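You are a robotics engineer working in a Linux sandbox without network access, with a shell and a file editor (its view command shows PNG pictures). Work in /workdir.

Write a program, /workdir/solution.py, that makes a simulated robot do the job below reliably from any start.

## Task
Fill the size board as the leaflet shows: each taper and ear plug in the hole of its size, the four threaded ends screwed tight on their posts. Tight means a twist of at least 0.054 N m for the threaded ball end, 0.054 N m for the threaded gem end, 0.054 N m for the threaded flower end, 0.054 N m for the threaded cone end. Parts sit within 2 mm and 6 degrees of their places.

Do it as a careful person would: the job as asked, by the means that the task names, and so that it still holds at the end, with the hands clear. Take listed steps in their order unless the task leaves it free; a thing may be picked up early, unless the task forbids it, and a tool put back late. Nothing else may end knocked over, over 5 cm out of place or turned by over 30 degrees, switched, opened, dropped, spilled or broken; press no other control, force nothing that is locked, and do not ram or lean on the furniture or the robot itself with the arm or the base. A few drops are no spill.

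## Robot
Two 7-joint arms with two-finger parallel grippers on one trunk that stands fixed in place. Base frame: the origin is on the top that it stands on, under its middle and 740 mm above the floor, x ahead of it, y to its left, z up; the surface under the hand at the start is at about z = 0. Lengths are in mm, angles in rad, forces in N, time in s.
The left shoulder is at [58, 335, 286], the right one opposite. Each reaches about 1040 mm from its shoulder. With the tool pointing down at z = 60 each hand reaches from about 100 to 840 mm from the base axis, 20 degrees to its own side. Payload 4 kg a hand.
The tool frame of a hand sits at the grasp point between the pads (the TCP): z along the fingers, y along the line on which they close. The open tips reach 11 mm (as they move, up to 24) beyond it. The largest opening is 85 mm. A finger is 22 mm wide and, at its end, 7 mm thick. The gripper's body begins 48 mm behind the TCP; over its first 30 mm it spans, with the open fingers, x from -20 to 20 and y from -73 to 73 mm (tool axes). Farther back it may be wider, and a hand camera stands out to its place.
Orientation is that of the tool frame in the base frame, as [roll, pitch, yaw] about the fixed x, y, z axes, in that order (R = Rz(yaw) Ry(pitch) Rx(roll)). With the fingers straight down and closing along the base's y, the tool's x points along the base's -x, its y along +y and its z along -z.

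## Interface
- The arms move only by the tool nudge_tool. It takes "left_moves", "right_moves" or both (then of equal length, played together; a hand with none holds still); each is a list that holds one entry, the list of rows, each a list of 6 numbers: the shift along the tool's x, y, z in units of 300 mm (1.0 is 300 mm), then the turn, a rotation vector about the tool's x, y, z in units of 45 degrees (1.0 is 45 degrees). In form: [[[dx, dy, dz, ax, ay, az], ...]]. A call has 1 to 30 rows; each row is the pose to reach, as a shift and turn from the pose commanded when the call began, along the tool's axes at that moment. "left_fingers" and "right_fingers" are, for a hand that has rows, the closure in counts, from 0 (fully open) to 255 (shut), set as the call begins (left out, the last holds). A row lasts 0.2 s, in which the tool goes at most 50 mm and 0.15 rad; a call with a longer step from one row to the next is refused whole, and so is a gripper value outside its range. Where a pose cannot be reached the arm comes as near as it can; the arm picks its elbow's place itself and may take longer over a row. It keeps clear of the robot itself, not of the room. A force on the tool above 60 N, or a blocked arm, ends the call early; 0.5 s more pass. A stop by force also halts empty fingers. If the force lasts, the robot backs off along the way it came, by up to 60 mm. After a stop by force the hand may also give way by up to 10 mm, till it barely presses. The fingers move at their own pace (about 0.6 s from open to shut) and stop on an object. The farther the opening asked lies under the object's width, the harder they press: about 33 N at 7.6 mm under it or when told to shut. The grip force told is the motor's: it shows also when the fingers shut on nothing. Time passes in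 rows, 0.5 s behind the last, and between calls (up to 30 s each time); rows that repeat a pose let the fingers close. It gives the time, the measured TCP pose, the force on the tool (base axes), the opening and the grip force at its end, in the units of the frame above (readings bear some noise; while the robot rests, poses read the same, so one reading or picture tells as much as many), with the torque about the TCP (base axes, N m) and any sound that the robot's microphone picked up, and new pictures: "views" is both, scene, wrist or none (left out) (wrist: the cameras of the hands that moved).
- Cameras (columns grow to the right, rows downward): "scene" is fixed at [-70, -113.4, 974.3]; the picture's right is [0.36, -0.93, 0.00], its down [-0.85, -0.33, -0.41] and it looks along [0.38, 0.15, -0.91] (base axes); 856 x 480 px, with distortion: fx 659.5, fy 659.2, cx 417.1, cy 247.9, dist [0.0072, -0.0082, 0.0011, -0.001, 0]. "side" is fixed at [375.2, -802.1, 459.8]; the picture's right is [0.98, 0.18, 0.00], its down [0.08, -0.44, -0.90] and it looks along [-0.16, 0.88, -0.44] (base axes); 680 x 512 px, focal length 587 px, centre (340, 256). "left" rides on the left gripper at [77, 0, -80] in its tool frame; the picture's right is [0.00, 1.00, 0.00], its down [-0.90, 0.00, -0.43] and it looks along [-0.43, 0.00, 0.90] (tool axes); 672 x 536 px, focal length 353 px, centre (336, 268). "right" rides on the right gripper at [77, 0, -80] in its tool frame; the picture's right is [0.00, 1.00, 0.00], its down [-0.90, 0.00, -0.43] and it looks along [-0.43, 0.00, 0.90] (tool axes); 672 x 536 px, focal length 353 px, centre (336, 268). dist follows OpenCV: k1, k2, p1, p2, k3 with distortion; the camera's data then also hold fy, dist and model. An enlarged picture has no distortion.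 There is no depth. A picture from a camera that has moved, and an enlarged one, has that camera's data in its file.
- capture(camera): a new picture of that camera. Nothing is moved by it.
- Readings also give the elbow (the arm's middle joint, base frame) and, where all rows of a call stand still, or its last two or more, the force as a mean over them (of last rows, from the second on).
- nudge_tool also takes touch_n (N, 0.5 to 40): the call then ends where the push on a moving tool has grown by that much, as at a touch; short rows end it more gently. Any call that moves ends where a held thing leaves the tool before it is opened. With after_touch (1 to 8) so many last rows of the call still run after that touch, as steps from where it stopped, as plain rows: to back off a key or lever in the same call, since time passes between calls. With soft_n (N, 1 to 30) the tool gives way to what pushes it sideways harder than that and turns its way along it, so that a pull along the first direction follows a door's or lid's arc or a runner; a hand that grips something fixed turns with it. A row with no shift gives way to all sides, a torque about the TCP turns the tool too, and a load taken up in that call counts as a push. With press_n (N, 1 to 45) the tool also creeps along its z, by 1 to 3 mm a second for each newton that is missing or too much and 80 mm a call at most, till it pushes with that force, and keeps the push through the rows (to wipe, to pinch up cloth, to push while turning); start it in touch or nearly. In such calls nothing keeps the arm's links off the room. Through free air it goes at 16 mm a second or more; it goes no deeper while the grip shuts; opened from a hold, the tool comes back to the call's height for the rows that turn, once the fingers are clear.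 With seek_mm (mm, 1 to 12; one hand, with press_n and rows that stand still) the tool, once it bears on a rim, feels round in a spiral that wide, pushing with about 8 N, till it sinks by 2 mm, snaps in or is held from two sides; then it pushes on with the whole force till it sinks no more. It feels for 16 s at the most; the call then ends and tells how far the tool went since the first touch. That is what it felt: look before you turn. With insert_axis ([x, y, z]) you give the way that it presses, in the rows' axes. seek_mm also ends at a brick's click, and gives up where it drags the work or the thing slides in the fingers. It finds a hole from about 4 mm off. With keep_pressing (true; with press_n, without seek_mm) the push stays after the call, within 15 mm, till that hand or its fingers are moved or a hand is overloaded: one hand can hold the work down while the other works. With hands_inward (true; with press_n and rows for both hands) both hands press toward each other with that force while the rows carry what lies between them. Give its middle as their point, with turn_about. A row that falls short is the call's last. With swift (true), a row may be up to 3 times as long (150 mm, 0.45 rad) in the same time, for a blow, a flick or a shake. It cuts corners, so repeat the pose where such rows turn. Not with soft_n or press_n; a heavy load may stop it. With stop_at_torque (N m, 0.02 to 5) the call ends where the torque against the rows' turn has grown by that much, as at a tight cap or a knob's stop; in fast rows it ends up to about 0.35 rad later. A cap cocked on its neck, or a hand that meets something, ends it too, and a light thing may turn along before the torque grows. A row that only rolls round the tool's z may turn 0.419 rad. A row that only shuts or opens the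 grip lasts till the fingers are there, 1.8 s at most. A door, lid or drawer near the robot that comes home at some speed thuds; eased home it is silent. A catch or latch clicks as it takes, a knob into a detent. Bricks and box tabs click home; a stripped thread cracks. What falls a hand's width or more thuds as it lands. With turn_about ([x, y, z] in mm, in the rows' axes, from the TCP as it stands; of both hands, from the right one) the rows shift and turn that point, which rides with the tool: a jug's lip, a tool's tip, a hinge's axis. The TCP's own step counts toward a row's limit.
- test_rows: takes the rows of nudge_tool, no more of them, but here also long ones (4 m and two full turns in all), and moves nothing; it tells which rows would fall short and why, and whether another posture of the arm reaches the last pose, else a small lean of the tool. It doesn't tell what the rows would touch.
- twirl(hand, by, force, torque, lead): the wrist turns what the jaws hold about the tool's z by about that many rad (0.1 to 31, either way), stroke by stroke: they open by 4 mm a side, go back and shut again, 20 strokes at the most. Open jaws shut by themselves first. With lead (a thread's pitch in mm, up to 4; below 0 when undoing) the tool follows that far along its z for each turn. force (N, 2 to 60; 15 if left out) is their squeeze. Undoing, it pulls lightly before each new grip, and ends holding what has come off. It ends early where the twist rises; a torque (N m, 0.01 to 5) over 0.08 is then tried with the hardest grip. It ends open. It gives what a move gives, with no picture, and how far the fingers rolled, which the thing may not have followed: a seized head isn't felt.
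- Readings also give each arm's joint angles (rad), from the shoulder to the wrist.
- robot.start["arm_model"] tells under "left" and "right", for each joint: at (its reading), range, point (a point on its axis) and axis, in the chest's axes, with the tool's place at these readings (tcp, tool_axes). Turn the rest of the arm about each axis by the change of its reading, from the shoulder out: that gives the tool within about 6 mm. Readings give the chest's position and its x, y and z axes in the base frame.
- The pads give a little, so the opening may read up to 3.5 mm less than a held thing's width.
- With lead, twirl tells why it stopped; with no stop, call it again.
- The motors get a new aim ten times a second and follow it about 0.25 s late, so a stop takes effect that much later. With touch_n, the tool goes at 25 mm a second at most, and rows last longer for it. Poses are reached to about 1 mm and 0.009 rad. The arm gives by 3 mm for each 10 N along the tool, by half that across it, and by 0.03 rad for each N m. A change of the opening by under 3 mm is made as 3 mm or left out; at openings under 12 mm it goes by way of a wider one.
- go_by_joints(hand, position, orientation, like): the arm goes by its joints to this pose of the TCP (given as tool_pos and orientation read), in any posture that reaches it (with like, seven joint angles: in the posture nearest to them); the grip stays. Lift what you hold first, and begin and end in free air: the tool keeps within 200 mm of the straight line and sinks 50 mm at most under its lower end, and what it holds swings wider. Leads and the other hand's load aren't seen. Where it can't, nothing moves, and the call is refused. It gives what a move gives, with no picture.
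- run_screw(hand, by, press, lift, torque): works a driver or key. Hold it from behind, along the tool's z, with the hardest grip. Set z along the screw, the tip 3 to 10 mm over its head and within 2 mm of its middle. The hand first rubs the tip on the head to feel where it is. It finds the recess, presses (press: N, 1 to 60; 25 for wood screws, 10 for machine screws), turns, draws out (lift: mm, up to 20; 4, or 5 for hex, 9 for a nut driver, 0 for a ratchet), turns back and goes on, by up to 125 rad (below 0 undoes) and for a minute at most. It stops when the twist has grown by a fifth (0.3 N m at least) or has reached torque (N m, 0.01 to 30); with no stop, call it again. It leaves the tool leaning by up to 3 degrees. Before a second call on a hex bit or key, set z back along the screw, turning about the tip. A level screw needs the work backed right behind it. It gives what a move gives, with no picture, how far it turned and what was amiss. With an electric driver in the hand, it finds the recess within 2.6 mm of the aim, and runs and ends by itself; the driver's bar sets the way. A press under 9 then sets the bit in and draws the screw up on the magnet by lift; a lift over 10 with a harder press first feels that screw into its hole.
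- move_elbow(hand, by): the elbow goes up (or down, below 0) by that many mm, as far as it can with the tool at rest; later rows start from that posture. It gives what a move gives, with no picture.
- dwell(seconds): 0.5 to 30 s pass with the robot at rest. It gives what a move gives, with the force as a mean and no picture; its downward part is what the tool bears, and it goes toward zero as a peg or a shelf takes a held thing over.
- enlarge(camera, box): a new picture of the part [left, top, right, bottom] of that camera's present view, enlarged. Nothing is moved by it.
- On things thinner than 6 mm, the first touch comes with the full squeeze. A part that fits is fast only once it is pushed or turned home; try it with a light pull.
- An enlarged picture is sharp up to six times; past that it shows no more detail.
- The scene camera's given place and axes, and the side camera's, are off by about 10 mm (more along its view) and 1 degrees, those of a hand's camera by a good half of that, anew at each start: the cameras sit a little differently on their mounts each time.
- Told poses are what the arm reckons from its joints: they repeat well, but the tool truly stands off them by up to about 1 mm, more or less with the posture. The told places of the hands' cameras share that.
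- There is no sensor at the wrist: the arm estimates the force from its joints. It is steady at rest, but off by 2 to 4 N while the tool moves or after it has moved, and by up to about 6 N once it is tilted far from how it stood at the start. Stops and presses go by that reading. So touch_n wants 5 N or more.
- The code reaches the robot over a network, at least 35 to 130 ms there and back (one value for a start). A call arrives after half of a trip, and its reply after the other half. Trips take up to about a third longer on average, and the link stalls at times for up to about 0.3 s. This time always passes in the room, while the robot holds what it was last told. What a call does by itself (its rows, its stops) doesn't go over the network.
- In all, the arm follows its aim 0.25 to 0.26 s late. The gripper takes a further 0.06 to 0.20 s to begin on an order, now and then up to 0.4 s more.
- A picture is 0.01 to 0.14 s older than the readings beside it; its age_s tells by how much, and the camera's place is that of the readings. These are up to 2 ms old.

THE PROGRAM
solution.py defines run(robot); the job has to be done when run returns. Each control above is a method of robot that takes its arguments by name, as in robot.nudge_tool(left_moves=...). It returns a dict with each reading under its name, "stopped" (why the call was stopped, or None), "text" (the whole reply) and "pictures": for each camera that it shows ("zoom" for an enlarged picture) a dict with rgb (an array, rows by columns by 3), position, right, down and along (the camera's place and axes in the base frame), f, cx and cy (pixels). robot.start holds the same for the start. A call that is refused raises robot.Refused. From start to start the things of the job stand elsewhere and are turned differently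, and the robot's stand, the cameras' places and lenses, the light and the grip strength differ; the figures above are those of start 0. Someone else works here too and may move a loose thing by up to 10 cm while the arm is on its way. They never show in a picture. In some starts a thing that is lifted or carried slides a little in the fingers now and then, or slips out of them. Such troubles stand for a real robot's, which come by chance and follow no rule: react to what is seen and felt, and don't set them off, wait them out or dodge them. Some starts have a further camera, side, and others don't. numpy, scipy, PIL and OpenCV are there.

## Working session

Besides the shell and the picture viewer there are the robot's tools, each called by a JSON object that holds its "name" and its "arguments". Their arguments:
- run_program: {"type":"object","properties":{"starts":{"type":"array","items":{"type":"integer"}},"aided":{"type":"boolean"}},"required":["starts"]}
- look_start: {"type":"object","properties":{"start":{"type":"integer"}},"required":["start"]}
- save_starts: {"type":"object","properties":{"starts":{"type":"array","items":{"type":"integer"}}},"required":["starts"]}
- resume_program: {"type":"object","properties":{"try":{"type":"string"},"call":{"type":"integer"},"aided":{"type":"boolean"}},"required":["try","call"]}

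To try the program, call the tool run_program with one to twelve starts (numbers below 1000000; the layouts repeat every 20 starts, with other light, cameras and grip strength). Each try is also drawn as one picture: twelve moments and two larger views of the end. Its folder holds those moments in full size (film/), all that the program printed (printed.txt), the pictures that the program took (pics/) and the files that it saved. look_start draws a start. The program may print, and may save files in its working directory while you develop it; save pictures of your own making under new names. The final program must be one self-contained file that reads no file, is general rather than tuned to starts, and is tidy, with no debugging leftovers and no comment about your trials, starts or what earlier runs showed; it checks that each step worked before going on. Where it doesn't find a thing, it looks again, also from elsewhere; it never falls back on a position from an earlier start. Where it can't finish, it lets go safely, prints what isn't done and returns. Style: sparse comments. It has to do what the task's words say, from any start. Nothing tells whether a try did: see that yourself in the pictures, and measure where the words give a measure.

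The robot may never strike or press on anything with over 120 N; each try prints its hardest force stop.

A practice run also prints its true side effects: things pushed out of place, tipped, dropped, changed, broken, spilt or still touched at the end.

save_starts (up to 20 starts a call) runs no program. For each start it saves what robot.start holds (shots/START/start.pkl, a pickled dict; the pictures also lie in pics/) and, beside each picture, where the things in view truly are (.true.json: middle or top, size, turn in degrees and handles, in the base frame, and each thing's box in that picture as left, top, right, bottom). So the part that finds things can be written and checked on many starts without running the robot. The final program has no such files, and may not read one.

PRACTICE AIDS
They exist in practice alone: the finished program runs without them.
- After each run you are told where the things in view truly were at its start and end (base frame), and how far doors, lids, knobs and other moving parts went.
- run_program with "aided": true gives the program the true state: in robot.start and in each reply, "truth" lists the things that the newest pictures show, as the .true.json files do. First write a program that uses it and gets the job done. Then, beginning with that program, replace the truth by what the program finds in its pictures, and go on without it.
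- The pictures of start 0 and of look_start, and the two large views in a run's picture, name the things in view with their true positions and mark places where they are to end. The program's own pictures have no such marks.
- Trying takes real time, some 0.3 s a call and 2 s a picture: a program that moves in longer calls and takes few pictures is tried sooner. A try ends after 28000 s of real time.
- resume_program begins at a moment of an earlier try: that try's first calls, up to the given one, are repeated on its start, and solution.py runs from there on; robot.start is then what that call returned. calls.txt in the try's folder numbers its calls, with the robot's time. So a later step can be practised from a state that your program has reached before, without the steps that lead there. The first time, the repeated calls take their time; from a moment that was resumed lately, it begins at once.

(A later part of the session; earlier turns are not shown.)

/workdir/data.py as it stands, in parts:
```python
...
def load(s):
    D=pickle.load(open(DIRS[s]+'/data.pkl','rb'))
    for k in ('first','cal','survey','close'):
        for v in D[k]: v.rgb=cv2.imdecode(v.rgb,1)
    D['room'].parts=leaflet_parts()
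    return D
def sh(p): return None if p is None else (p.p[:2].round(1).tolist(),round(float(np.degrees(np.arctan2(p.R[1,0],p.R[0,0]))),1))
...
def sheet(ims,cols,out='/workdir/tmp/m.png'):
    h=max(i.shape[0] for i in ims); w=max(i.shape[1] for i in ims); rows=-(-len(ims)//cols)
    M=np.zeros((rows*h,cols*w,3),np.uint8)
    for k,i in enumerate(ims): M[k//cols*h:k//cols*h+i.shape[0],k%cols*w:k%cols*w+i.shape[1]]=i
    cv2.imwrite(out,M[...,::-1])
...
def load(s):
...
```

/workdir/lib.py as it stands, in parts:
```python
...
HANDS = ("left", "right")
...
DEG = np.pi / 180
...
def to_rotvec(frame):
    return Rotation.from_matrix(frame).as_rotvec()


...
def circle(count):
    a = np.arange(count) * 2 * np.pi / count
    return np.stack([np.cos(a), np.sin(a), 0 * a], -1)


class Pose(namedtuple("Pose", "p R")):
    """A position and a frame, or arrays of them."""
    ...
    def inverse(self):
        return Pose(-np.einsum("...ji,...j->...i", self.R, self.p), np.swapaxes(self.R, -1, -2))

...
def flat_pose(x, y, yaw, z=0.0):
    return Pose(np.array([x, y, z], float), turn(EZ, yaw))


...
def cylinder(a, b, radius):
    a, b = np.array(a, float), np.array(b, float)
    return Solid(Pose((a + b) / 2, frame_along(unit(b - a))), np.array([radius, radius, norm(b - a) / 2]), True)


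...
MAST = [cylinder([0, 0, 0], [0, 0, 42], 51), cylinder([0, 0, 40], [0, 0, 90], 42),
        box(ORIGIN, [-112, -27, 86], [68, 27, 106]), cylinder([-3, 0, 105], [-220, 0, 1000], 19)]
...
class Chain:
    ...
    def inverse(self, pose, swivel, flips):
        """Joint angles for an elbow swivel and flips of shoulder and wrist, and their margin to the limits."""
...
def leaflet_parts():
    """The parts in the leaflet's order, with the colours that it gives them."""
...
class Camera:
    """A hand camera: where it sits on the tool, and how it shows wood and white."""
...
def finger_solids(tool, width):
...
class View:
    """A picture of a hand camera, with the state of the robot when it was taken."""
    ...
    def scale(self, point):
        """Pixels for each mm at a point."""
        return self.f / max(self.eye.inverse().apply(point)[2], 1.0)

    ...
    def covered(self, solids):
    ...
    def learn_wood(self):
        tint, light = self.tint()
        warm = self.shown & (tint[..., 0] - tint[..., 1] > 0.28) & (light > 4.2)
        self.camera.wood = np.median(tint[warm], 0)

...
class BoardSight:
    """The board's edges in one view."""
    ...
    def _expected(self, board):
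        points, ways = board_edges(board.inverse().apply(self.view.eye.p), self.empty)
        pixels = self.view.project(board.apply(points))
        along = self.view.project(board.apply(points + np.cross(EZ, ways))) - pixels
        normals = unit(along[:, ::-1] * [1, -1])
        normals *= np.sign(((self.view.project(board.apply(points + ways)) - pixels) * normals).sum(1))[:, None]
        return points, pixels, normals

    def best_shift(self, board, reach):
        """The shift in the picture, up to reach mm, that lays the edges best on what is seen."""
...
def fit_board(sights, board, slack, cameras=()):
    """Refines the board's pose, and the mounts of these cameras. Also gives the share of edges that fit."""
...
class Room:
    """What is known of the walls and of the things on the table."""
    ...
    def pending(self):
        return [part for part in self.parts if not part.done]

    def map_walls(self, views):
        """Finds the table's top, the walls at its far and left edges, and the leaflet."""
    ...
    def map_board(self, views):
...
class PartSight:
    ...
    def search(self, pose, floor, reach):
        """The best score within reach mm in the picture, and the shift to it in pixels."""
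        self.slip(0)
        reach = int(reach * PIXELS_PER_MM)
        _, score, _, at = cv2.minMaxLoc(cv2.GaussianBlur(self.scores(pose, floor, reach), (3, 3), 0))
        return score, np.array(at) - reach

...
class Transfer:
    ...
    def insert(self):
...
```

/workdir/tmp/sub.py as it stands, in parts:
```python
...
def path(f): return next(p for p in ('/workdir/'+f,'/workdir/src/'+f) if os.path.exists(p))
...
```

```bash
cd /workdir; cat > tmp/first.py <<'E'
"""First views (overviews + calibration) of a debug run, with the true told mount."""
import sys; sys.path.insert(0,'/workdir/tmp')
from replay import *
TOLD=Pose(np.array([77.,0,-80]),Rotation.from_matrix(np.array([[0,1,0],[-.9023,0,-.431],[-.431,0,.9023]]).T).as_matrix())
def first_views(d,n=12):
    fs=sorted(glob.glob(d+'/pics/*.png'),key=lambda f:int(f.split('/')[-1].split('_')[0]))
    fs=[f for f in fs if '/000_' not in f and 'zoom' not in f][:n]
    cams={}
    for h in HANDS:
        c=cams[h]=Camera.__new__(Camera); c.told=c.mount=TOLD; c.wood=c.white=None
    V=[]
    for f in fs:
        J=json.load(open(f[:-3]+'json')); v=View.__new__(View); v.file=f; v.hand=f.split('_')[-1][:-4]; v.camera=cams[v.hand]
        v.tool=Pose(np.array(J['position']),Rotation.from_matrix(np.array([J['right'],J['down'],J['along']]).T).as_matrix())@TOLD.inverse()
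        v.f=J['f']; v.centre=np.array([J['cx'],J['cy']])-0.5
        v.rgb=cv2.imread(f)[...,::-1].copy(); v.size=np.array(v.rgb.shape[1::-1]); v.level=float(np.percentile(v.rgb.max(-1),70))/255
        v.shown=~v.covered(MAST+[cylinder([58,s*335,0],[58,s*335,330],48) for s in (1,-1)]+finger_solids(v.tool,85)); V.append(v)
    return V,cams
def bare_room():
    room=Room.__new__(Room); room.parts=leaflet_parts(); room.ground=0; room.board=room.rack=room.pad=room.leaflet=None
    return room
E
cat > tmp/t1.py <<'E'
import sys; sys.path.insert(0,'/workdir/tmp')
from first import *
V,cams=first_views('runs/024_start1001',17)
for v in V[:2]: v.learn_wood()
room=bare_room(); room.map_walls(V[:2]); room.map_board(V[:2]); print(sh(room.board))
true=flat_pose(303.8,-80.7,0)
for W in (V[2:7],V[7:12],V[12:17]):
    S=[BoardSight(v,room.pending(),[]) for v in W]
    for reach in (18,30,45): print(reach,[(s.best_shift(room.board,reach)/s.view.scale(room.board.p)).round(0).tolist() for s in S])
    b,q=fit_board(S,room.board,40,[W[0].camera]); c=W[0].camera; e=c.told.inverse()@c.mount
    print(sh(b),q,e.p,to_rotvec(e.R)/DEG); c.mount=c.told
ims=[]
for v in V[:7]:
    im=v.rgb.copy(); s=BoardSight(v,room.pending(),[]); 
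    for p in s._expected(room.board)[1].astype(int): cv2.circle(im,tuple(map(int,p)),1,(255,0,0),-1)
    ims.append(cv2.resize(im,None,fx=.6,fy=.6,interpolation=cv2.INTER_AREA))
sheet(ims,4,'tmp/o.png')
E
python3 tmp/t1.py; grep -h calibration runs/02[34]*/trace.txt runs/016*/trace.txt
```

```text
([297.5, -62.5], 0.0)
18 [[18.0, -16.0], [-14.0, -1.0], [-2.0, -18.0], [10.0, -18.0], [11.0, 6.0]]
30 [[24.0, -16.0], [-13.0, -1.0], [-2.0, -23.0], [13.0, -23.0], [12.0, 6.0]]
45 [[24.0, -16.0], [-14.0, -1.0], [-2.0, -23.0], [13.0, -24.0], [12.0, 6.0]]
([304.6, -80.0], -0.3) 0.967923466516601 [-4.6   4.34 -6.55] [-0.64 -0.02  0.  ]
18 [[10.0, -6.0], [18.0, 5.0], [-12.0, -15.0], [9.0, -10.0], [0.0, 14.0]]
30 [[10.0, -6.0], [-26.0, 6.0], [-12.0, -16.0], [9.0, -10.0], [1.0, 14.0]]
45 [[10.0, -6.0], [-27.0, 6.0], [-12.0, -16.0], [9.0, -10.0], [1.0, 14.0]]
([303.1, -80.2], -0.5) 0.971947194719472 [ 1.06 -2.69 -6.2 ] [-0.45  1.04  0.7 ]
18 [[10.0, -7.0], [18.0, 5.0], [-13.0, -14.0], [3.0, -14.0], [1.0, -18.0]]
30 [[10.0, -7.0], [-26.0, 6.0], [-13.0, -15.0], [3.0, -14.0], [0.0, 14.0]]
45 [[10.0, -7.0], [-27.0, 6.0], [-12.0, -16.0], [3.0, -14.0], [0.0, 14.0]]
([303.2, -80.3], -0.7) 0.9776736493936052 [ 1.54 -2.88 -6.22] [-0.5   0.95  0.79]
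calibration 0.97 [ 0.3 -1.4 -7. ] [304.4 -29.8   0. ]
calibration 0.96 [-0.6 -2.7 -5. ] [304.4 -30.9   0. ]
calibration 0.98 [ 3.9 -2.1 -0.1] [303.7 -30.2   0. ]
calibration 0.98 [-4.   0.4 -6.2] [304.5 -30.5   0. ]
calibration 0.98 [-1.3  1.2 -4.9] [305. -80.   0.]
calibration 0.98 [-6.1 -0.6  1. ] [304.7 -80.7   0. ]
calibration 0.97 [ 5.5 -2.1  2. ] [305.3  70.9   0. ]
calibration 0.98 [-3.8  8.1 -7.8] [305.2  69.9   0. ]
calibration 0.98 [ 0.3  0.1 11.2] [254.3  20.7   0. ]
calibration 0.97 [-2.1 -1.1 -0.2] [254.9  19.9   0. ]
calibration 0.97 [ 2.6 -2.5 -7.7] [304.9  69.6   0. ]
calibration 0.98 [-0.3 -0.3 -6.7] [304.9  70.    0. ]
calibration 0.98 [-3.   4.5 -8. ] [305.1 -80.1   0. ]
calibration 0.97 [ -6.6   4.6 -13.4] [304.6 -80.    0. ]
calibration 0.98 [ 0.4 -0.3  6.1] [305.3 -30.4   0. ]
calibration 0.98 [-1.9 -0.6 -2.4] [305.1 -30.1   0. ]
calibration 0.78 [-59.8  21.9   3.7] [313.7 -73.8   0. ]
calibration 0.14 [10.6 12.  -5.6] [311.7 -89.4   0. ]
calibration 0.98 [ 1.5 -2.6 -5.6] [303.8 -80.7   0. ]
calibration 0.97 [-7.2 -5.7  9.5] [ 304.3 -130.4    0. ]
calibration 0.96 [ 5.2 -4.6  1.5] [ 305.2 -129.5    0. ]
calibration 0.97 [-5.6 -2.1  6.3] [305.3  70.1   0. ]
calibration 0.98 [-1.7 -3.7 -6.8] [305.   69.7   0. ]
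calibration 0.98 [ 1.1 -2.   9. ] [305.3  69.7   0. ]
calibration 0.98 [ 0.7  3.2 -2.3] [304.7  69.9   0. ]
calibration 0.98 [-6.2  0.9  2.8] [305. -30.   0.]
calibration 0.98 [-2.1 -3.7  9.2] [305.4 -30.2   0. ]
calibration 0.97 [-2.   0.  -3.6] [304.3  69.9   0. ]
calibration 0.98 [-2.7  1.2 13.4] [304.8  70.1   0. ]
calibration 0.98 [6.4 1.1 3.5] [255.  119.7   0. ]
calibration 0.96 [3.9 3.7 2. ] [254.1 118.8   0. ]
calibration 0.98 [-1.5 -4.9 -1.6] [304.9  69.9   0. ]
calibration 0.95 [ 2.   3.2 -9.5] [304.7  70.2   0. ]
calibration 0.98 [-0.  -3.7 12.4] [305.4 -80.    0. ]
calibration 0.97 [-3.3  1.2 -0. ] [305.  -79.2   0. ]
calibration 0.97 [ -4.8  -2.6 -10. ] [304.5 -30.6   0. ]
calibration 0.97 [-6.5  2.4  9.8] [304.7 -30.8   0. ]
calibration 0.98 [-0.9  1.1  6.3] [305.5  69.4   0. ]
calibration 0.98 [-0.8 -7.6  4.4] [305.   69.7   0. ]
calibration 0.98 [ 1.2 -3.4  4.8] [254.9 119.7   0. ]
calibration 0.98 [ 0.1 -0.5 -1.6] [255.1 119.8   0. ]
calibration 0.98 [-2.7  0.2 10.4] [255.6  20.8   0. ]
calibration 0.97 [ 1.5 -0.9 -2.8] [254.7  19.5   0. ]
```

View /workdir/tmp/o.png

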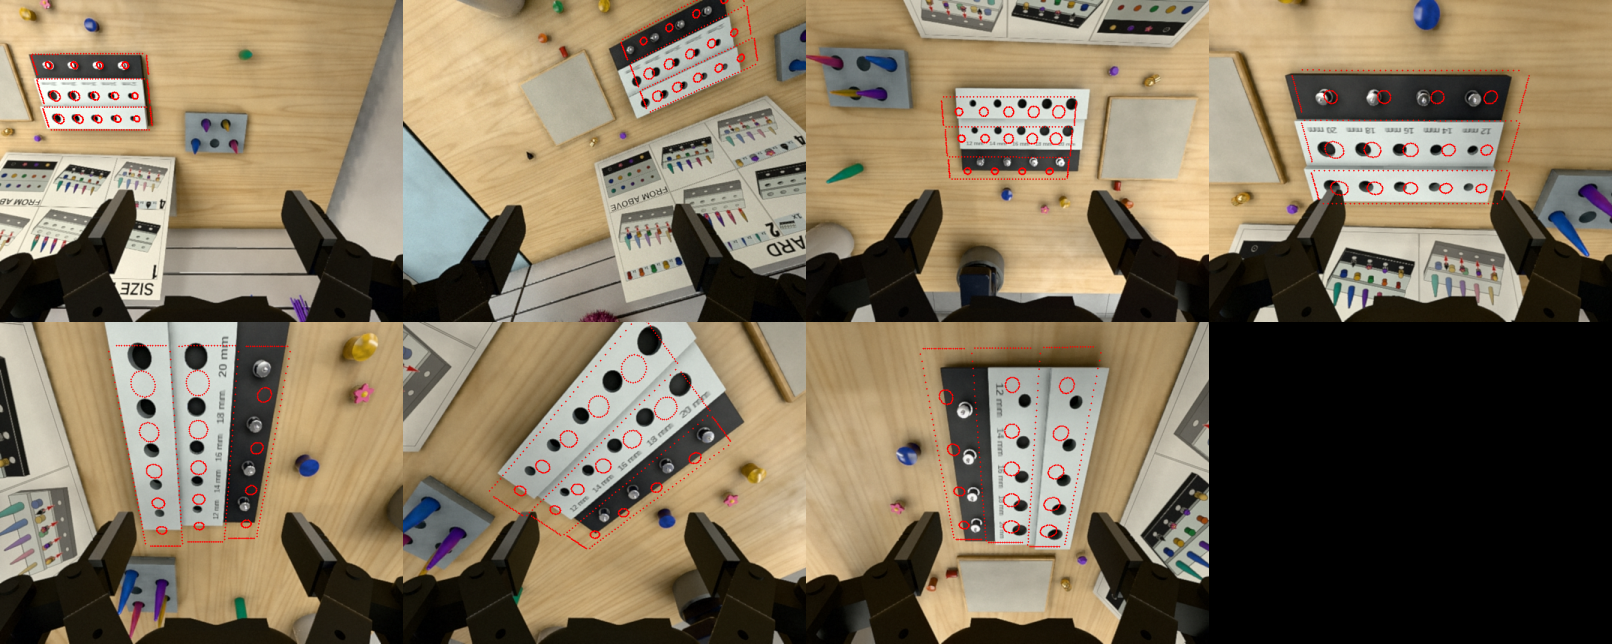

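```bash
cd /workdir; grep -c REFUSED runs/02[34]*/trace.txt runs/016*/trace.txt | tr '\n' ' '; echo; grep -n -m8 -B3 -A2 REFUSED runs/024_start1048/log.txt | cut -c1-200; grep -n "go_by_joints" runs/024_start1048/calls.txt | sed -n '28,48p' | cut -c1-330
```

```text
runs/023_start142/trace.txt:1 runs/023_start263/trace.txt:0 runs/023_start384/trace.txt:0 runs/023_start405/trace.txt:0 runs/023_start529/trace.txt:0 runs/023_start650/trace.txt:0 runs/023_start771/trace.txt:0 runs/023_start892/trace.txt:0 runs/024_start1001/trace.txt:55 runs/024_start1026/trace.txt:4 runs/024_start1048/trace.txt:12 runs/024_start1073/trace.txt:0 runs/024_start1094/trace.txt:4 runs/024_start1115/trace.txt:0 runs/024_start1136/trace.txt:7 runs/024_start1160/trace.txt:0 runs/016_start10/trace.txt:0 runs/016_start11/trace.txt:0 runs/016_start12/trace.txt:0 runs/016_start15/trace.txt:1 runs/016_start16/trace.txt:0 runs/016_start9/trace.txt:0 
71-307.5 go_by_joints left {} [309.8, 500.0, 400.5] [3.142, 0.005, 3.14] F [0.8, 1.4, 0.1] w 85.3 
72-310.3 go_by_joints right {} [475.2, -241.8, 312.4] [-3.135, -0.084, -1.626] F [-0.1, 0.0, 0.9] w 25.2 
73-312.9 go_by_joints right {} [325.8, 118.7, 190.2] [3.105, -0.047, -0.11] F [1.3, -0.5, -0.3] w 25.6 
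74:REFUSED it found no way there; nothing moved
75-314.2 go_by_joints right {} [293.0, 170.1, 189.8] [3.103, -0.031, 0.14] F [2.4, -0.5, 1.0] w 25.6 
76:REFUSED it found no way there; nothing moved
77-316.1 go_by_joints right {} [221.1, 285.9, 139.8] [3.131, -0.003, 0.669] F [0.4, 0.2, 0.1] w 25.6 
78:REFUSED it found no way there; nothing moved
79-317.1 go_by_joints right {} [214.2, 295.9, 139.5] [3.133, -0.005, 0.714] F [0.0, -0.1, -0.2] w 25.6 
80:REFUSED it found no way there; nothing moved
81-Setback with the 12 mm taper: the right arm found no way.
82-PART 12 mm taper 317
--
95-348.9 go_by_joints left {} [310.2, 499.9, 400.1] [3.14, 0.002, 3.137] F [1.4, 0.3, -1.4] w 85.3 
96-355.2 go_by_joints right {} [475.5, -242.3, 313.2] [3.067, -0.042, -0.356] F [-1.1, -0.5, 1.3] w 25.6 
97-361.4 go_by_joints right {} [326.0, 118.0, 189.9] [3.14, 0.066, 2.437] F [0.9, -0.6, 1.0] w 25.6 
98:REFUSED it found no way there; nothing moved
99-363.2 go_by_joints right {} [293.2, 169.8, 189.1] [-3.122, 0.054, 2.894] F [0.4, -0.2, -0.9] w 25.6 
100:REFUSED it found no way there; nothing moved
101-366.6 go_by_joints right {} [221.0, 285.8, 140.5] [-3.126, 0.003, -2.386] F [-0.1, -0.7, 0.4] w 25.6 
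102:REFUSED it found no way there; nothing moved
103-367.6 go_by_joints right {} [214.7, 295.6, 140.0] [-3.128, 0.005, -2.302] F [1.5, -0.5, -0.8] w 25.6 
104:REFUSED it found no way there; nothing moved
105-Setback with the 12 mm taper: the right arm found no way.
106-PART 12 mm taper 368
63:63 189.0 s go_by_joints
64:64 191.6 s go_by_joints
67:67 200.0 s go_by_joints
70:70 208.2 s go_by_joints
73:73 219.0 s go_by_joints
76:76 227.0 s go_by_joints
79:79 237.7 s go_by_joints
82:82 283.0 s go_by_joints
83:83 287.4 s go_by_joints
84:84 292.0 s go_by_joints
87:87 298.8 s go_by_joints
91:91 305.1 s go_by_joints
92:92 307.5 s go_by_joints
93:93 310.3 s go_by_joints
94:94 312.9 s go_by_joints
95:95 314.2 s go_by_joints
96:96 316.1 s go_by_joints
97:97 317.1 s go_by_joints
98:98 319.9 s go_by_joints
99:99 322.5 s go_by_joints
100:100 325.1 s go_by_joints
```

```bash
cd /workdir; grep -n -v -E "^  (dump|board 0\.9|board 1|held|near|grip|check|touch|press|twirl|down)" runs/024_start1094/trace.txt | cut -c1-170 | head -150
```

```text
1:calibration 0.98 [-6.2  0.9  2.8] [305. -30.   0.]
2:calibration 0.98 [-2.1 -3.7  9.2] [305.4 -30.2   0. ]
3:PART 12 mm taper 255
4:  seen 2 0.93 [268.4 238.7  36.5] 0 16
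5:  plan right board angle 0 pitch 0 open 26 cost 4.0 [357.  53. 145.]
18:PART 14 mm taper 363
19:  seen 2 0.91 [317.6 259.7  38.1] 0 16
20:  plan left board angle 0 pitch 0 open 28 cost 2.4 [356.  12. 145.]
24:DROP 14 mm taper [336.  25. 110.]
25:Setback with the 14 mm taper: dropped for practice.
26:PART 14 mm taper 408
28:Setback with the 14 mm taper: it was elsewhere.
29:PART 14 mm taper 616
30:  seen 2 0.89 [346.1  19.5  62.1] 0 28
31:  plan left board angle 0 pitch 0 open 28 cost 1.5 [356.  12. 145.]
44:PART 16 mm taper 701
45:  seen 2 0.9 [267.9 193.4  39.7] 0 16
46:  plan left board angle 0 pitch 0 open 30 cost 2.9 [356. -30. 145.]
50:DROP 16 mm taper [355. -23. 110.]
51:Setback with the 16 mm taper: dropped for practice.
52:PART 16 mm taper 738
53:  seen 2 0.86 [356.9 -66.6  35.2] 90 28.0
54:  plan left standing angle 55 pitch 7 open 30 cost 17.7 [430. 344.  61.]
61:PART 16 mm taper 827
62:  seen 3 0.61 [430.1 364.1  35.8] 0 0
63:  plan left board angle 0 pitch 0 open 30 cost 1.9 [356. -30. 145.]
76:PART 18 mm taper 885
77:  seen 2 0.87 [315.1 169.7  41.4] 0 16
78:  plan left board angle 0 pitch 0 open 32 cost 2.4 [356. -72. 145.]
91:PART 20 mm taper 940
92:  seen 2 0.82 [145.8  14.4  38.9] 0 0
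93:  plan left board angle 0 pitch 0 open 34 cost 1.9 [ 355. -114.  145.]
97:DROP 20 mm taper [ 356. -106.  111.]
98:Setback with the 20 mm taper: dropped for practice.
99:PART 20 mm taper 977
101:Setback with the 20 mm taper: it was elsewhere.
102:PART 20 mm taper 1194
103:  seen 2 0.81 [ 352.3 -123.7   66.9] 0 28
104:  plan right board angle 0 pitch 0 open 34 cost 1.7 [ 355. -114.  145.]
110:Setback with the 20 mm taper: stopped in row 5 (right hand): the force on the tool changed by as much as was asked; the commanded pose now lies on the row's line, as 
111:PART 20 mm taper 1264
112:  seen 2 0.77 [ 355.9 -113.5   53. ] 0 28.0
113:  plan right board angle 0 pitch 0 open 34 cost 1.5 [ 356. -114.  145.]
120:PART 12 mm ear plug 1296
121:  seen 2 0.85 [ 229.1 -328.2   19.1] 0 9
122:  plan left board angle 0 pitch 0 open 28 cost 4.3 [311.  54. 134.]
126:DROP 12 mm ear plug [299.  25. 111.]
127:Setback with the 12 mm ear plug: dropped for practice.
128:PART 12 mm ear plug 1351
129:  seen 2 0.79 [313.8  58.3  30.1] 0 20
130:  plan left board angle 0 pitch 0 open 28 cost 2.6 [311.  54. 134.]
143:PART 14 mm ear plug 1401
144:  seen 2 0.83 [ 197.7 -235.6    7.5] 86 0
145:  plan left standing angle 76 pitch 20 open 30 cost 20.9 [130. 141.  65.]
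151:PART 14 mm ear plug 1470
152:  seen 2 0.89 [130.2 150.2  10.1] 0 0
153:  plan right board angle 0 pitch 0 open 30 cost 5.0 [308.  12. 134.]
156:Setback with the 14 mm ear plug: the 14 mm ear plug isn't where it was.
157:PART 14 mm ear plug 1494
159:Setback with the 14 mm ear plug: it was elsewhere.
160:PART 14 mm ear plug 1689
161:  seen 2 0.89 [141.3  82.5  10.1] 0 0
162:  plan left board angle 0 pitch 0 open 30 cost 7.8 [308.  12. 134.]
166:DROP 14 mm ear plug [319.   4. 110.]
167:Setback with the 14 mm ear plug: dropped for practice.
168:PART 14 mm ear plug 1773
170:Setback with the 14 mm ear plug: it was elsewhere.
171:PART 14 mm ear plug 1985
172:  seen 2 0.78 [116.5  -7.8   7.5] 86 0
173:  plan left lying angle 116 pitch 86 open 30 cost 25.7 [118.  97.  58.]
179:PART 14 mm ear plug 2063
180:  seen 2 0.8 [120.8  92.2   7.5] 86 0
181:  plan right standing angle 56 pitch 20 open 30 cost 18.3 [140. 144.  60.]
185:REFUSED it found no way there; nothing moved
189:PART 14 mm ear plug 2128
190:  seen 2 0.9 [129.  150.9  10.1] 0 0
191:  plan right board angle 0 pitch 0 open 30 cost 5.0 [308.  12. 134.]
203:  seek [-1.6  3.4  3.1] stopped in row 4 (right hand): it sank and bears again, or is held from two sides; the commanded pose is now the measured one
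206:Setback with the 14 mm ear plug: the 14 mm ear plug doesn't go in.
207:PART 14 mm ear plug 2236
208:  seen 2 0.89 [132.7 148.5  10.1] 0 0
209:  plan right board angle 0 pitch 0 open 30 cost 5.0 [309.  12. 134.]
222:PART 16 mm ear plug 2328
223:  seen 3 0.7 [432.3 -70.1  10.2] 0 0
224:  plan right board angle 0 pitch 0 open 32 cost 3.6 [309. -30. 134.]
237:PART 18 mm ear plug 2402
238:  seen 2 0.78 [ 303.1 -392.5   10.1] 0 0
239:  plan right board angle 0 pitch 0 open 34 cost 4.3 [309. -72. 134.]
252:PART 20 mm ear plug 2452
253:  seen 2 0.73 [  47.6 -167.9   10.1] 0 0
254:  plan left board angle 0 pitch 0 open 36 cost 4.4 [ 309. -114.  134.]
258:DROP 20 mm ear plug [  77. -175.  110.]
259:Setback with the 20 mm ear plug: dropped for practice.
260:PART 20 mm ear plug 2511
262:Setback with the 20 mm ear plug: it was elsewhere.
263:PART 20 mm ear plug 2760
264:  seen 2 0.73 [ 108.5 -190.8   10. ] 0 0
265:  plan left board angle 0 pitch 0 open 36 cost 4.5 [ 309. -114.  134.]
278:PART threaded ball end 2850
279:  seen 2 0.79 [ 135.1 -147.     7.4] 88 0
280:  plan right standing angle 58 pitch 20 open 29 cost 18.0 [141. 144.  58.]
284:REFUSED it found no way there; nothing moved
285:REFUSED it found no way there; nothing moved
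286:REFUSED it found no way there; nothing moved
289:PART threaded ball end 2918
290:  seen 2 0.83 [129.5 149.2  11. ] 0 0
291:  plan right board angle 0 pitch 0 open 29 cost 4.1 [252.  45. 126.]
303:Setback with the threaded ball end: the threaded ball end doesn't get tight.
304:PART threaded ball end 3084
306:Setback with the threaded ball end: it was elsewhere.
307:PART threaded ball end 3306
308:  seen 3 0.53 [368.3  46.   39. ] 0 28
309:  plan left standing angle 15 pitch 0 open 29 cost 16.3 [435. 368.  61.]
316:Setback with the threaded ball end: stopped in row 4 (left hand): the force on the tool changed by as much as was asked; the commanded pose now lies on the row's line
317:PART threaded ball end 3400
318:  seen 3 0.46 [430.5 360.2  11. ] 0 0
319:  plan left board angle 0 pitch 0 open 29 cost 1.7 [251.  45. 126.]
323:DROP threaded ball end [436. 340. 111.]
324:Setback with the threaded ball end: dropped for practice.
325:PART threaded ball end 3444
327:Setback with the threaded ball end: it was elsewhere.
328:PART threaded ball end 3620
330:Setback with the threaded ball end: it was elsewhere.
331:PART threaded ball end 3846
332:  seen 3 0.45 [328.8 -83.   27.4] 88 20
333:Setback with the threaded ball end: no grasp gets at the threaded ball end.
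334:PART threaded ball end 3889
335:  seen 3 0.53 [328.6 -80.5  27.4] 88 20
336:Setback with the threaded ball end: no grasp gets at the threaded ball end.
337:PART threaded ball end 3914
338:  seen 3 0.47 [327.7 -79.6  27.4] 88 20
339:  plan left aside angle 74 pitch 88 open 36 cost 40.0 [427. 258.  58.]
343:PART threaded ball end 3981
344:  seen 3 0.4 [428.5 262.   11. ] 0 0
345:  plan left board angle 0 pitch 0 open 29 cost 2.6 [251.  45. 126.]
348:Setback with the threaded ball end: the fingers didn't get hold of the threaded ball end.
349:PART threaded ball end 4015
351:Setback with the threaded ball end: it was elsewhere.
352:PART threaded ball end 4228
353:  seen 3 0.47 [432.3 356.5  11. ] 0 0
354:  plan left board angle 0 pitch 0 open 29 cost 6.4 [251.  45. 126.]
358:  board 0.84 [ 15.3 -11.2   0. ]
363:Setback with the threaded ball end: stopped in row 6 (left hand): the force on the tool changed by as much as was asked; the commanded pose now lies on the row's line
364:PART threaded ball end 4328
365:  seen 3 0.47 [430.9 360.6  11. ] 0 0
366:  plan left board angle 0 pitch 0 open 29 cost 1.7 [262.  31. 126.]
370:  board 0.58 [ 0.6 -1.1  0. ]
372:  board 0.81 [-1.  -0.3  0. ]
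373:  board 0.72 [-1.  -1.6  0. ]
377:Setback with the threaded ball end: stopped in row 6 (left hand): the force on the tool changed by as much as was asked; the commanded pose now lies on the row's line
```

```bash
cd /workdir; sed -n 289,316p runs/024_start1094/trace.txt | cut -c1-260; sed -n '377,$p' runs/024_start1094/trace.txt | grep -v -E "^  (dump|board 0\.9|board 1|held|near|grip|check|touch|press|down)" | cut -c1-200 | head -70; grep -n "twirl" runs/024_start1094/log.txt | head -4 | cut -c1-420
```

```text
PART threaded ball end 2918
  seen 2 0.83 [129.5 149.2  11. ] 0 0
  plan right board angle 0 pitch 0 open 29 cost 4.1 [252.  45. 126.]
  near 0.77 [ 0.2  0.7 -0. ]
  grip 14.0 15.0 [ 0.3 -0.1  0.5]
  held [0.72, 0.71] [ 0.  -0.   0.1] [-0.   2.2  0. ] w 14.0
  board 0.99 [-1.2 -0.4  0. ]
  held [0.73, 0.73] [-0.2 -0.   0. ] [ 0.  -0.7 -0. ] w 14.0
  board 0.99 [0.4 0.2 0. ]
  held [0.72, 0.72] [-0.2 -0.1  0. ] [ 0.  -0.9 -0. ] w 14.0
  touch [-0.1  0.4  2. ] [-0.5 -2.1 -1.3]
  press [-0.1  0.4  2. ] [-1.9 -4.6  8.4]
  twirl 12.933 5 [  3.8 -15.8  37.8] None
  twirl 0.0 0 [  6.  -19.   46.8] the grip shut on nothing
Setback with the threaded ball end: the threaded ball end doesn't get tight.
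PART threaded ball end 3084
  dump 21 inspect
Setback with the threaded ball end: it was elsewhere.
PART threaded ball end 3306
  seen 3 0.53 [368.3  46.   39. ] 0 28
  plan left standing angle 15 pitch 0 open 29 cost 16.3 [435. 368.  61.]
  near 0.48 [ 0.3  0.8 -0. ]
  grip 12.1 15.0 [0.1 0.2 0.3]
  held [0.51, 0.52] [ 2.5 -0.  -0.2] [ 0.   0.8 -0.1] w 12.1
  dump 22 held
  held [0.57, 0.58] [ 1.4 -0.  -0.1] [0.  1.2 0. ] w 12.1
  held [0.57, 0.59] [ 0.4 -0.   0.2] [-0.   1.1  0. ] w 12.1
Setback with the threaded ball end: stopped in row 4 (left hand): the force on the tool changed by as much as was asked; the commanded pose now lies on the row's line, as far along as the tool got.
Setback with the threaded ball end: stopped in row 6 (left hand): the force on the tool changed by as much as was asked; the commanded pose now lies on the row's line, as far along as the tool got.
PART threaded ball end 4402
  seen 3 0.46 [429.8 361.3  11. ] 0 0
  plan left board angle 0 pitch 0 open 29 cost 1.7 [262.  31. 126.]
  board 0.67 [ 0.4 -0.5  0. ]
Setback with the threaded ball end: stopped in row 6 (left hand): the force on the tool changed by as much as was asked; the commanded pose now lies on the row's line, as far along as the tool got.
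PART threaded ball end 4467
  seen 3 0.46 [429.3 360.8  11. ] 0 0
  plan left board angle 0 pitch 0 open 29 cost 1.8 [263.  30. 126.]
  board 0.88 [-0.1  1.3  0. ]
Setback with the threaded ball end: stopped in row 6 (left hand): the force on the tool changed by as much as was asked; the commanded pose now lies on the row's line, as far along as the tool got.
PART threaded ball end 4526
Setback with the threaded ball end: it was elsewhere.
PART threaded gem end 4771
  seen 3 0.68 [ 201.2 -186.     7.5] 85 0
  plan left standing angle 30 pitch 7 open 29 cost 19.3 [ 142. -120.   58.]
PART threaded gem end 4855
  seen 2 0.79 [ 129.1 -120.8    8. ] 0 0
  plan left board angle 0 pitch 0 open 29 cost 3.0 [265. -18. 126.]
  board 0.86 [ 0.4 -0.1  0. ]
  board 0.86 [ 0.1 -0.   0. ]
  twirl 17.977 6 [-0.   0.6 25.3] None
  twirl 1.03 2 [-0.   0.5 25.1] the twist at the wrist rose to the torque asked for
  twirl 0.035 2 [ 0.1  0.3 25.3] the twist at the wrist rose to the torque asked for
  board 0.86 [ 0.5 -0.1  0. ]
PART threaded flower end 5017
  seen 2 0.87 [ 242.1 -252.3   16.2] 0 9
  plan left board angle 0 pitch 0 open 31 cost 2.9 [268. -69. 126.]
  twirl 17.977 6 [-0.6  0.5 26.2] None
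  twirl 0.733 2 [-0.4  1.2 26.5] the twist at the wrist rose to the torque asked for
  twirl 0.035 2 [ 0.   1.1 26. ] the twist at the wrist rose to the torque asked for
PART threaded cone end 5179
  seen 3 0.59 [ 140.  -332.4    5.6] 114 0
  plan left lying angle 134 pitch 89 open 28 cost 30.8 [163. -35.  56.]
Setback with the threaded cone end: the arm fell short.
PART threaded cone end 5271
  seen 3 0.61 [153.4 -21.2   7.1] 89 0
  plan left standing angle 74 pitch 20 open 28 cost 20.5 [137. 108.  55.]
PART threaded cone end 5334
  seen 2 0.92 [130.3 118.1  10.8] 0 0
  plan right board angle 0 pitch 0 open 28 cost 4.7 [ 270. -118.  126.]
  twirl 15.882 6 [-1.7  0.4 26.1] None
  twirl 2.705 3 [-0.5  0.7 26.2] the twist at the wrist rose to the torque asked for
  twirl 0.035 2 [-0.4  0.5 26. ] the twist at the wrist rose to the torque asked for
PART 12 mm taper 5550
Setback with the 12 mm taper: it was elsewhere.
PART 12 mm taper 5788
  seen 2 0.88 [127.7 -54.6   5.8] 89 0.0
  plan right lying angle 89 pitch 90 open 26 cost 24.6 [ 99. 150.  56.]
PART 12 mm taper 5854
  seen 2 0.82 [ 95.8 149.2   5.8] 90 0.0
  plan left standing angle 35 pitch 0 open 26 cost 18.4 [139. 104.  60.]
Setback with the 12 mm taper: stopped in row 2 (left hand): the force on the tool changed by as much as was asked; the commanded pose now lies on the row's line, as far along as the tool got.
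PART 12 mm taper 5935
  seen 2 0.93 [129.8 117.5  32.5] 0 0
  plan right board angle 0 pitch 0 open 26 cost 3.7 [370.  46. 145.]
  board 0.89 [-1.2  0.1  0. ]
  board 0.88 [0.1 0.1 0. ]
PART 18 mm ear plug 5990
  seen 2 0.79 [425.2 259.6  10.1] 0 0
  plan left board angle 0 pitch 0 open 34 cost 2.9 [327. -82. 134.]
PART threaded ball end 6047
  seen 2 0.77 [262.4  32.1  37. ] 1 14.0
  plan left board angle 0 pitch 0 open 29 cost 2.2 [264.  33. 126.]
  twirl 6.301 4 [-1.8 -1.1 26. ] the twist at the wrist rose to the torque asked for
  twirl 0.035 2 [-2.1 -1.2 25.9] the twist at the wrist rose to the torque asked for
END real 2899 cpu 440
1275:3055.5 twirl right {'by': 25, 'force': 18, 'torque': 0.11, 'lead': 0.7} [254.7, 29.4, 63.8] [3.133, 0.005, -2.457] F [2.6, -4.4, 1.2] w 22.3 fingers rolled: 12.933 | strokes: 5
1276:  twirl 12.933 5 [  3.8 -15.8  37.8] None
1277:3080.4 twirl right {'by': 25, 'force': 18, 'torque': 0.11, 'lead': 0.7} [256.9, 26.2, 72.8] [-3.128, -0.004, 0.679] F [-0.6, -0.6, -0.5] w 0.0 fingers rolled: 0.0 | strokes: 0 | stopped: the grip shut on nothing
1278:  twirl 0.0 0 [  6.  -19.   46.8] the grip shut on nothing
```

```bash
cd /workdir; head -48 runs/024_start1048/trace.txt | grep -v -E "^  (dump|board 0\.9|board 1|held|near|grip|check|touch|press|down)"| cut -c1-170; for s in 024_start1026 024_start1136 024_start1094 023_start142 016_start15; do echo $s; grep -B1 REFUSED runs/$s/log.txt | grep go_by | cut -c1-90; grep -A1 REFUSED runs/$s/log.txt | grep -v REFUSED | grep -v '^--' | cut -c1-90 | tail -2; done
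```

```text
calibration 0.97 [-5.6 -2.1  6.3] [305.3  70.1   0. ]
calibration 0.98 [-1.7 -3.7 -6.8] [305.   69.7   0. ]
PART 12 mm taper 239
  seen 2 0.93 [197.6 324.4  36.5] 0 16
  plan right board angle 0 pitch 0 open 26 cost 4.6 [357. 153. 145.]
REFUSED it found no way there; nothing moved
REFUSED it found no way there; nothing moved
REFUSED it found no way there; nothing moved
REFUSED it found no way there; nothing moved
Setback with the 12 mm taper: the right arm found no way.
PART 12 mm taper 317
  seen 2 0.93 [197.6 324.3  36.5] 0 16
  plan right board angle 0 pitch 0 open 26 cost 9.5 [357. 153. 145.]
REFUSED it found no way there; nothing moved
REFUSED it found no way there; nothing moved
REFUSED it found no way there; nothing moved
REFUSED it found no way there; nothing moved
Setback with the 12 mm taper: the right arm found no way.
PART 12 mm taper 368
  seen 2 0.93 [197.5 324.5  36.5] 0 16
  plan right board angle 0 pitch 0 open 26 cost 17.3 [357. 153. 145.]
REFUSED it found no way there; nothing moved
REFUSED it found no way there; nothing moved
REFUSED it found no way there; nothing moved
REFUSED it found no way there; nothing moved
Setback with the 12 mm taper: the right arm found no way.
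PART 12 mm taper 418
  seen 2 0.93 [197.6 324.3  36.5] 0 16
  plan right standing angle 5 pitch 0 open 26 cost 21.5 [186. 147.  69.]
PART 12 mm taper 499
  seen 2 0.94 [190.5 150.4  32.5] 0 0
  plan right board angle 0 pitch 0 open 26 cost 2.8 [357. 153. 145.]
024_start1026
1360.6 go_by_joints right {} [150.7, -145.4, 85.5] [3.138, 0.612, 1.126] F [2.7, 0.5, -1.0
1362.4 nudge_tool right {} [151.0, -145.3, 122.1] [3.138, 0.614, 1.126] F [3.9, 1.5, -0.9]
024_start1136
4386.8 go_by_joints right {} [367.0, -175.4, 139.7] [-2.905, -0.464, -1.091] F [-2.9, -2.9
4390.3 go_by_joints right {} [474.4, -188.1, 138.6] [-2.628, -0.005, -1.263] F [-1.2, -1.6
4390.3 go_by_joints right {} [474.4, -188.1, 138.6] [-2.628, -0.005, -1.263] F [-1.2, -1.6
4392.6 go_by_joints right {} [447.8, -157.9, 134.3] [-2.754, 0.428, -1.33] F [-0.6, -1.5, 
024_start1094
2112.5 go_by_joints right {} [62.2, 54.2, 376.9] [-2.942, 0.314, -0.366] F [0.4, -0.8, 0.5
2903.3 go_by_joints right {} [159.4, 28.6, 263.4] [3.006, -0.222, 1.937] F [-0.3, 0.0, -0.
2115.1 go_by_joints right {} [49.6, 91.5, 309.2] [-2.922, 0.244, -0.251] F [-0.7, -1.0, 0.
2906.0 go_by_joints right {} [175.6, 71.7, 306.3] [2.972, -0.601, 2.335] F [-1.5, -0.2, 0.
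023_start142
1568.6 go_by_joints left {} [-66.3, 386.5, 202.4] [-2.768, -0.365, -1.229] F [0.9, -0.8, -
016_start15
1835.5 go_by_joints right {} [370.0, -364.1, 252.5] [-3.138, 0.553, 0.339] F [1.3, 1.3, -1
1838.3 go_by_joints right {} [414.5, -351.7, 139.8] [-2.93, 0.77, -0.914] F [-0.1, 0.3, -5
```

```bash
cd /workdir; sed -n 1246,1284p runs/024_start1094/log.txt | cut -c1-230; grep -n -E " (30[0-9][0-9]|29[5-9][0-9])\.[0-9] s" runs/024_start1094/calls.txt | tail -22 | tr '\n' ';'; python3 - <<'E'
import pickle,numpy as np
s=pickle.load(open('/workdir/shots/14/start.pkl','rb')); print(np.round(s['arm_model']['right']['range'],2).tolist())
E
```

```text
2963.3 go_by_joints right {} [416.3, -118.4, 321.6] [-2.96, 0.066, -2.278] F [-0.4, -2.4, 0.0] w 28.8 
2965.7 go_by_joints right {} [129.0, 148.9, 101.5] [-3.14, 0.0, -1.571] F [1.6, -0.6, -0.7] w 28.8 
2966.7 go_by_joints right {} [129.4, 148.7, 71.6] [-3.14, 0.0, -1.571] F [0.2, -0.3, 1.4] w 28.8 
2967.8 dwell right {'seconds': 0.5} [129.5, 149.3, 71.4] [-3.14, 0.0, -1.571] F [-0.7, -0.6, 1.0] w 28.8 
  near 0.77 [ 0.2  0.7 -0. ]
2968.9 nudge_tool right {} [129.4, 149.7, 66.6] [-3.14, 0.0, -1.573] F [0.0, 0.8, -0.7] w 28.8 
2971.3 nudge_tool right {'touch_n': 10} [129.8, 149.9, 25.8] [-3.14, 0.0, -1.571] F [-1.1, -1.1, -0.4] w 28.8 
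2972.7 nudge_tool right {'right_fingers': 255} [130.0, 149.8, 26.9] [-3.14, 0.0, -1.571] F [0.0, 1.3, -0.5] w 14.0 
  grip 14.0 15.0 [ 0.3 -0.1  0.5]
2973.7 nudge_tool right {} [130.0, 150.0, 30.3] [-3.14, 0.0, -1.571] F [-0.6, -0.3, -1.1] w 14.0 
2975.1 nudge_tool right {} [129.8, 150.0, 60.5] [-3.14, 0.0, -1.571] F [-1.1, -0.8, 0.9] w 14.0 
2976.2 dwell right {'seconds': 0.5} [129.8, 150.0, 60.6] [-3.14, 0.0, -1.571] F [-1.2, -0.8, 0.9] w 14.0 
  held [0.72, 0.71] [ 0.  -0.   0.1] [-0.   2.2  0. ] w 14.0
2977.9 go_by_joints right {} [190.9, 97.5, 140.5] [-3.133, -0.005, -1.834] F [-1.2, -0.5, -1.0] w 14.0 
2979.1 go_by_joints right {} [252.1, 45.2, 157.0] [3.14, 0.0, -2.108] F [-0.7, 0.7, 0.1] w 14.0 
2980.1 go_by_joints right {} [251.8, 45.3, 126.0] [-3.141, 0.0, -2.106] F [-0.6, -0.5, 0.3] w 14.0 
2981.2 dwell right {'seconds': 0.5} [251.8, 45.4, 126.3] [3.141, 0.0, -2.105] F [-0.6, -0.4, 0.3] w 14.0 
  board 0.99 [-1.2 -0.4  0. ]
  held [0.73, 0.73] [-0.2 -0.   0. ] [ 0.  -0.7 -0. ] w 14.0
2982.6 nudge_tool right {} [250.6, 43.7, 122.0] [-3.14, 0.026, -2.106] F [0.6, 0.5, 1.1] w 14.0 
2985.4 nudge_tool right {'touch_n': 12} [250.0, 43.9, 70.6] [-3.14, 0.025, -2.107] F [0.1, -0.8, -0.2] w 14.0 
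2986.5 dwell right {'seconds': 0.5} [250.0, 44.1, 71.0] [-3.14, 0.025, -2.107] F [0.2, -0.8, -0.3] w 14.0 
  board 0.99 [0.4 0.2 0. ]
  held [0.72, 0.72] [-0.2 -0.1  0. ] [ 0.  -0.9 -0. ] w 14.0
2987.9 nudge_tool right {'touch_n': 12} [250.8, 44.4, 63.0] [3.139, 0.014, -2.105] F [0.3, -0.7, 1.4] w 14.0 
2989.8 nudge_tool right {'touch_n': 6} [250.3, 44.9, 55.0] [3.14, 0.014, -2.107] F [-0.5, -2.1, -1.3] w 14.0 stopped in row 6 (right hand): the force on the tool changed by as much as was asked; the commanded pose now lies on the 
  touch [-0.1  0.4  2. ] [-0.5 -2.1 -1.3]
2991.6 nudge_tool right {'press_n': 8} [250.3, 44.9, 55.0] [3.138, 0.014, -2.107] F [-1.9, -4.6, 8.4] w 14.0 
  press [-0.1  0.4  2. ] [-1.9 -4.6  8.4]
3055.5 twirl right {'by': 25, 'force': 18, 'torque': 0.11, 'lead': 0.7} [254.7, 29.4, 63.8] [3.133, 0.005, -2.457] F [2.6, -4.4, 1.2] w 22.3 fingers rolled: 12.933 | strokes: 5
  twirl 12.933 5 [  3.8 -15.8  37.8] None
3080.4 twirl right {'by': 25, 'force': 18, 'torque': 0.11, 'lead': 0.7} [256.9, 26.2, 72.8] [-3.128, -0.004, 0.679] F [-0.6, -0.6, -0.5] w 0.0 fingers rolled: 0.0 | strokes: 0 | stopped: the grip shut on nothing
  twirl 0.0 0 [  6.  -19.   46.8] the grip shut on nothing
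3082.0 nudge_tool right {'right_fingers': 183} [256.9, 26.1, 72.7] [-3.128, -0.004, 0.679] F [-0.5, -0.9, -0.8] w 23.9 
3083.6 nudge_tool right {} [257.7, 25.5, 118.1] [-3.128, -0.004, 0.679] F [0.6, -2.0, 0.8] w 23.9 
Setback with the threaded ball end: the threaded ball end doesn't get tight.
PART threaded ball end 3084
3088.2 go_by_joints right {} [412.0, -200.1, 308.1] [-3.039, -0.091, -1.157] F [0.1, 0.3, -0.5] w 23.9 
3092.9 go_by_joints right {} [310.4, -500.2, 399.9] [-3.14, -0.002, -3.141] F [-0.5, -1.2, 0.5] w 23.9 
1256:1256 2976.3 s enlarge;1257:1257 2977.9 s go_by_joints;1258:1258 2979.1 s go_by_joints;1259:1259 2980.1 s go_by_joints;1260:1260 2981.2 s dwell;1261:1261 2981.3 s capture;1262:1262 2981.4 s enlarge;1263:1263 2982.6 s nudge_tool;1264:1264 2985.4 s nudge_tool;1265:1265 2986.5 s dwell;1266:1266 2986.6 s capture;1267:1267 2986.8 s enlarge;1268:1268 2987.9 s nudge_tool;1269:1269 2989.8 s nudge_tool;1270:1270 2991.6 s nudge_tool;1271:1271 3055.5 s twirl;1272:1272 3080.4 s twirl;1273:1273 3082.0 s nudge_tool;1274:1274 3083.6 s nudge_tool;1275:1275 3088.2 s go_by_joints;1276:1276 3092.9 s go_by_joints;1277:1277 3097.1 s go_by_joints;[[-3.05, 3.05], [-2.2, 2.2], [-3.05, 3.05], [0.03, 2.53], [-3.05, 3.05], [-2.04, 2.04], [-3.05, 3.05]]
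```

```bash
cd /workdir; grep -H "  twirl" runs/0{16,23,24}*/trace.txt | python3 -c "
import sys,re,numpy as np
rows=[]
for l in sys.stdin:
    m=re.search(r'runs/(\S+)/trace.txt:  twirl ([\d.]+) (\d+) \[(.*?)\] (.*)',l)
    v=np.array(m[4].split(),float); rows.append((np.hypot(v[0],v[1]),m[1],m[2],m[3],v,m[5][:30]))
print(len(rows))
for r in sorted(rows,key=lambda r:-r[0])[:14]: print(r)
"
```

```text
247
(np.float64(19.924858845171276), '024_start1094', '0.0', '0', array([  6. , -19. ,  46.8]), 'the grip shut on nothing')
(np.float64(16.2505384526175), '024_start1094', '12.933', '5', array([  3.8, -15.8,  37.8]), 'None')
(np.float64(2.4186773244895647), '024_start1094', '0.035', '2', array([-2.1, -1.2, 25.9]), 'the twist at the wrist rose to')
(np.float64(2.4186773244895647), '024_start1136', '14.835', '6', array([-2.4,  0.3, 26. ]), 'None')
(np.float64(2.1095023109728985), '024_start1094', '6.301', '4', array([-1.8, -1.1, 26. ]), 'the twist at the wrist rose to')
(np.float64(2.0615528128088303), '016_start11', '16.93', '6', array([-1.6,  1.3, 27.3]), 'None')
(np.float64(1.9235384061671343), '016_start10', '16.232', '6', array([-0.9,  1.7, 25.4]), 'None')
(np.float64(1.9104973174542799), '023_start384', '0.0', '2', array([ 1.9,  0.2, 27.6]), 'the twist at the wrist rose to')
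(np.float64(1.886796226411321), '016_start11', '0.035', '2', array([-1.6,  1. , 27.4]), 'the twist at the wrist rose to')
(np.float64(1.886796226411321), '024_start1048', '17.977', '6', array([ 1. ,  1.6, 26.8]), 'None')
(np.float64(1.8601075237738276), '016_start11', '1.676', '3', array([-1.5,  1.1, 27.6]), 'the twist at the wrist rose to')
(np.float64(1.7804493814764855), '023_start263', '0.035', '2', array([-1.1,  1.4, 26. ]), 'the twist at the wrist rose to')
(np.float64(1.772004514666935), '023_start405', '17.977', '6', array([-0.5,  1.7, 25.5]), 'None')
(np.float64(1.7492855684535902), '023_start771', '0.279', '2', array([-0.9,  1.5, 26. ]), 'the twist at the wrist rose to')
```

```bash
cd /workdir; rm -f DROP; cat > solution.py <<'E'
def run(robot):
    def show(r):
        print(round(r["clock"],1), r["right_tool_pos"], r["right_orientation"], r["right_joint angles"], r["right_elbow"], r["right_contact_force"], r["right_gripper_width"], r.get("fingers rolled"), r.get("strokes"), r.get("stopped"))
    show(robot.start); print(robot.start["left_joint angles"], robot.start["left_elbow"])
    for k in range(6):
        show(robot.twirl(hand="right", by=2.9, force=18, torque=0.11, lead=0.7))
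E
```

```text
(no output)
```

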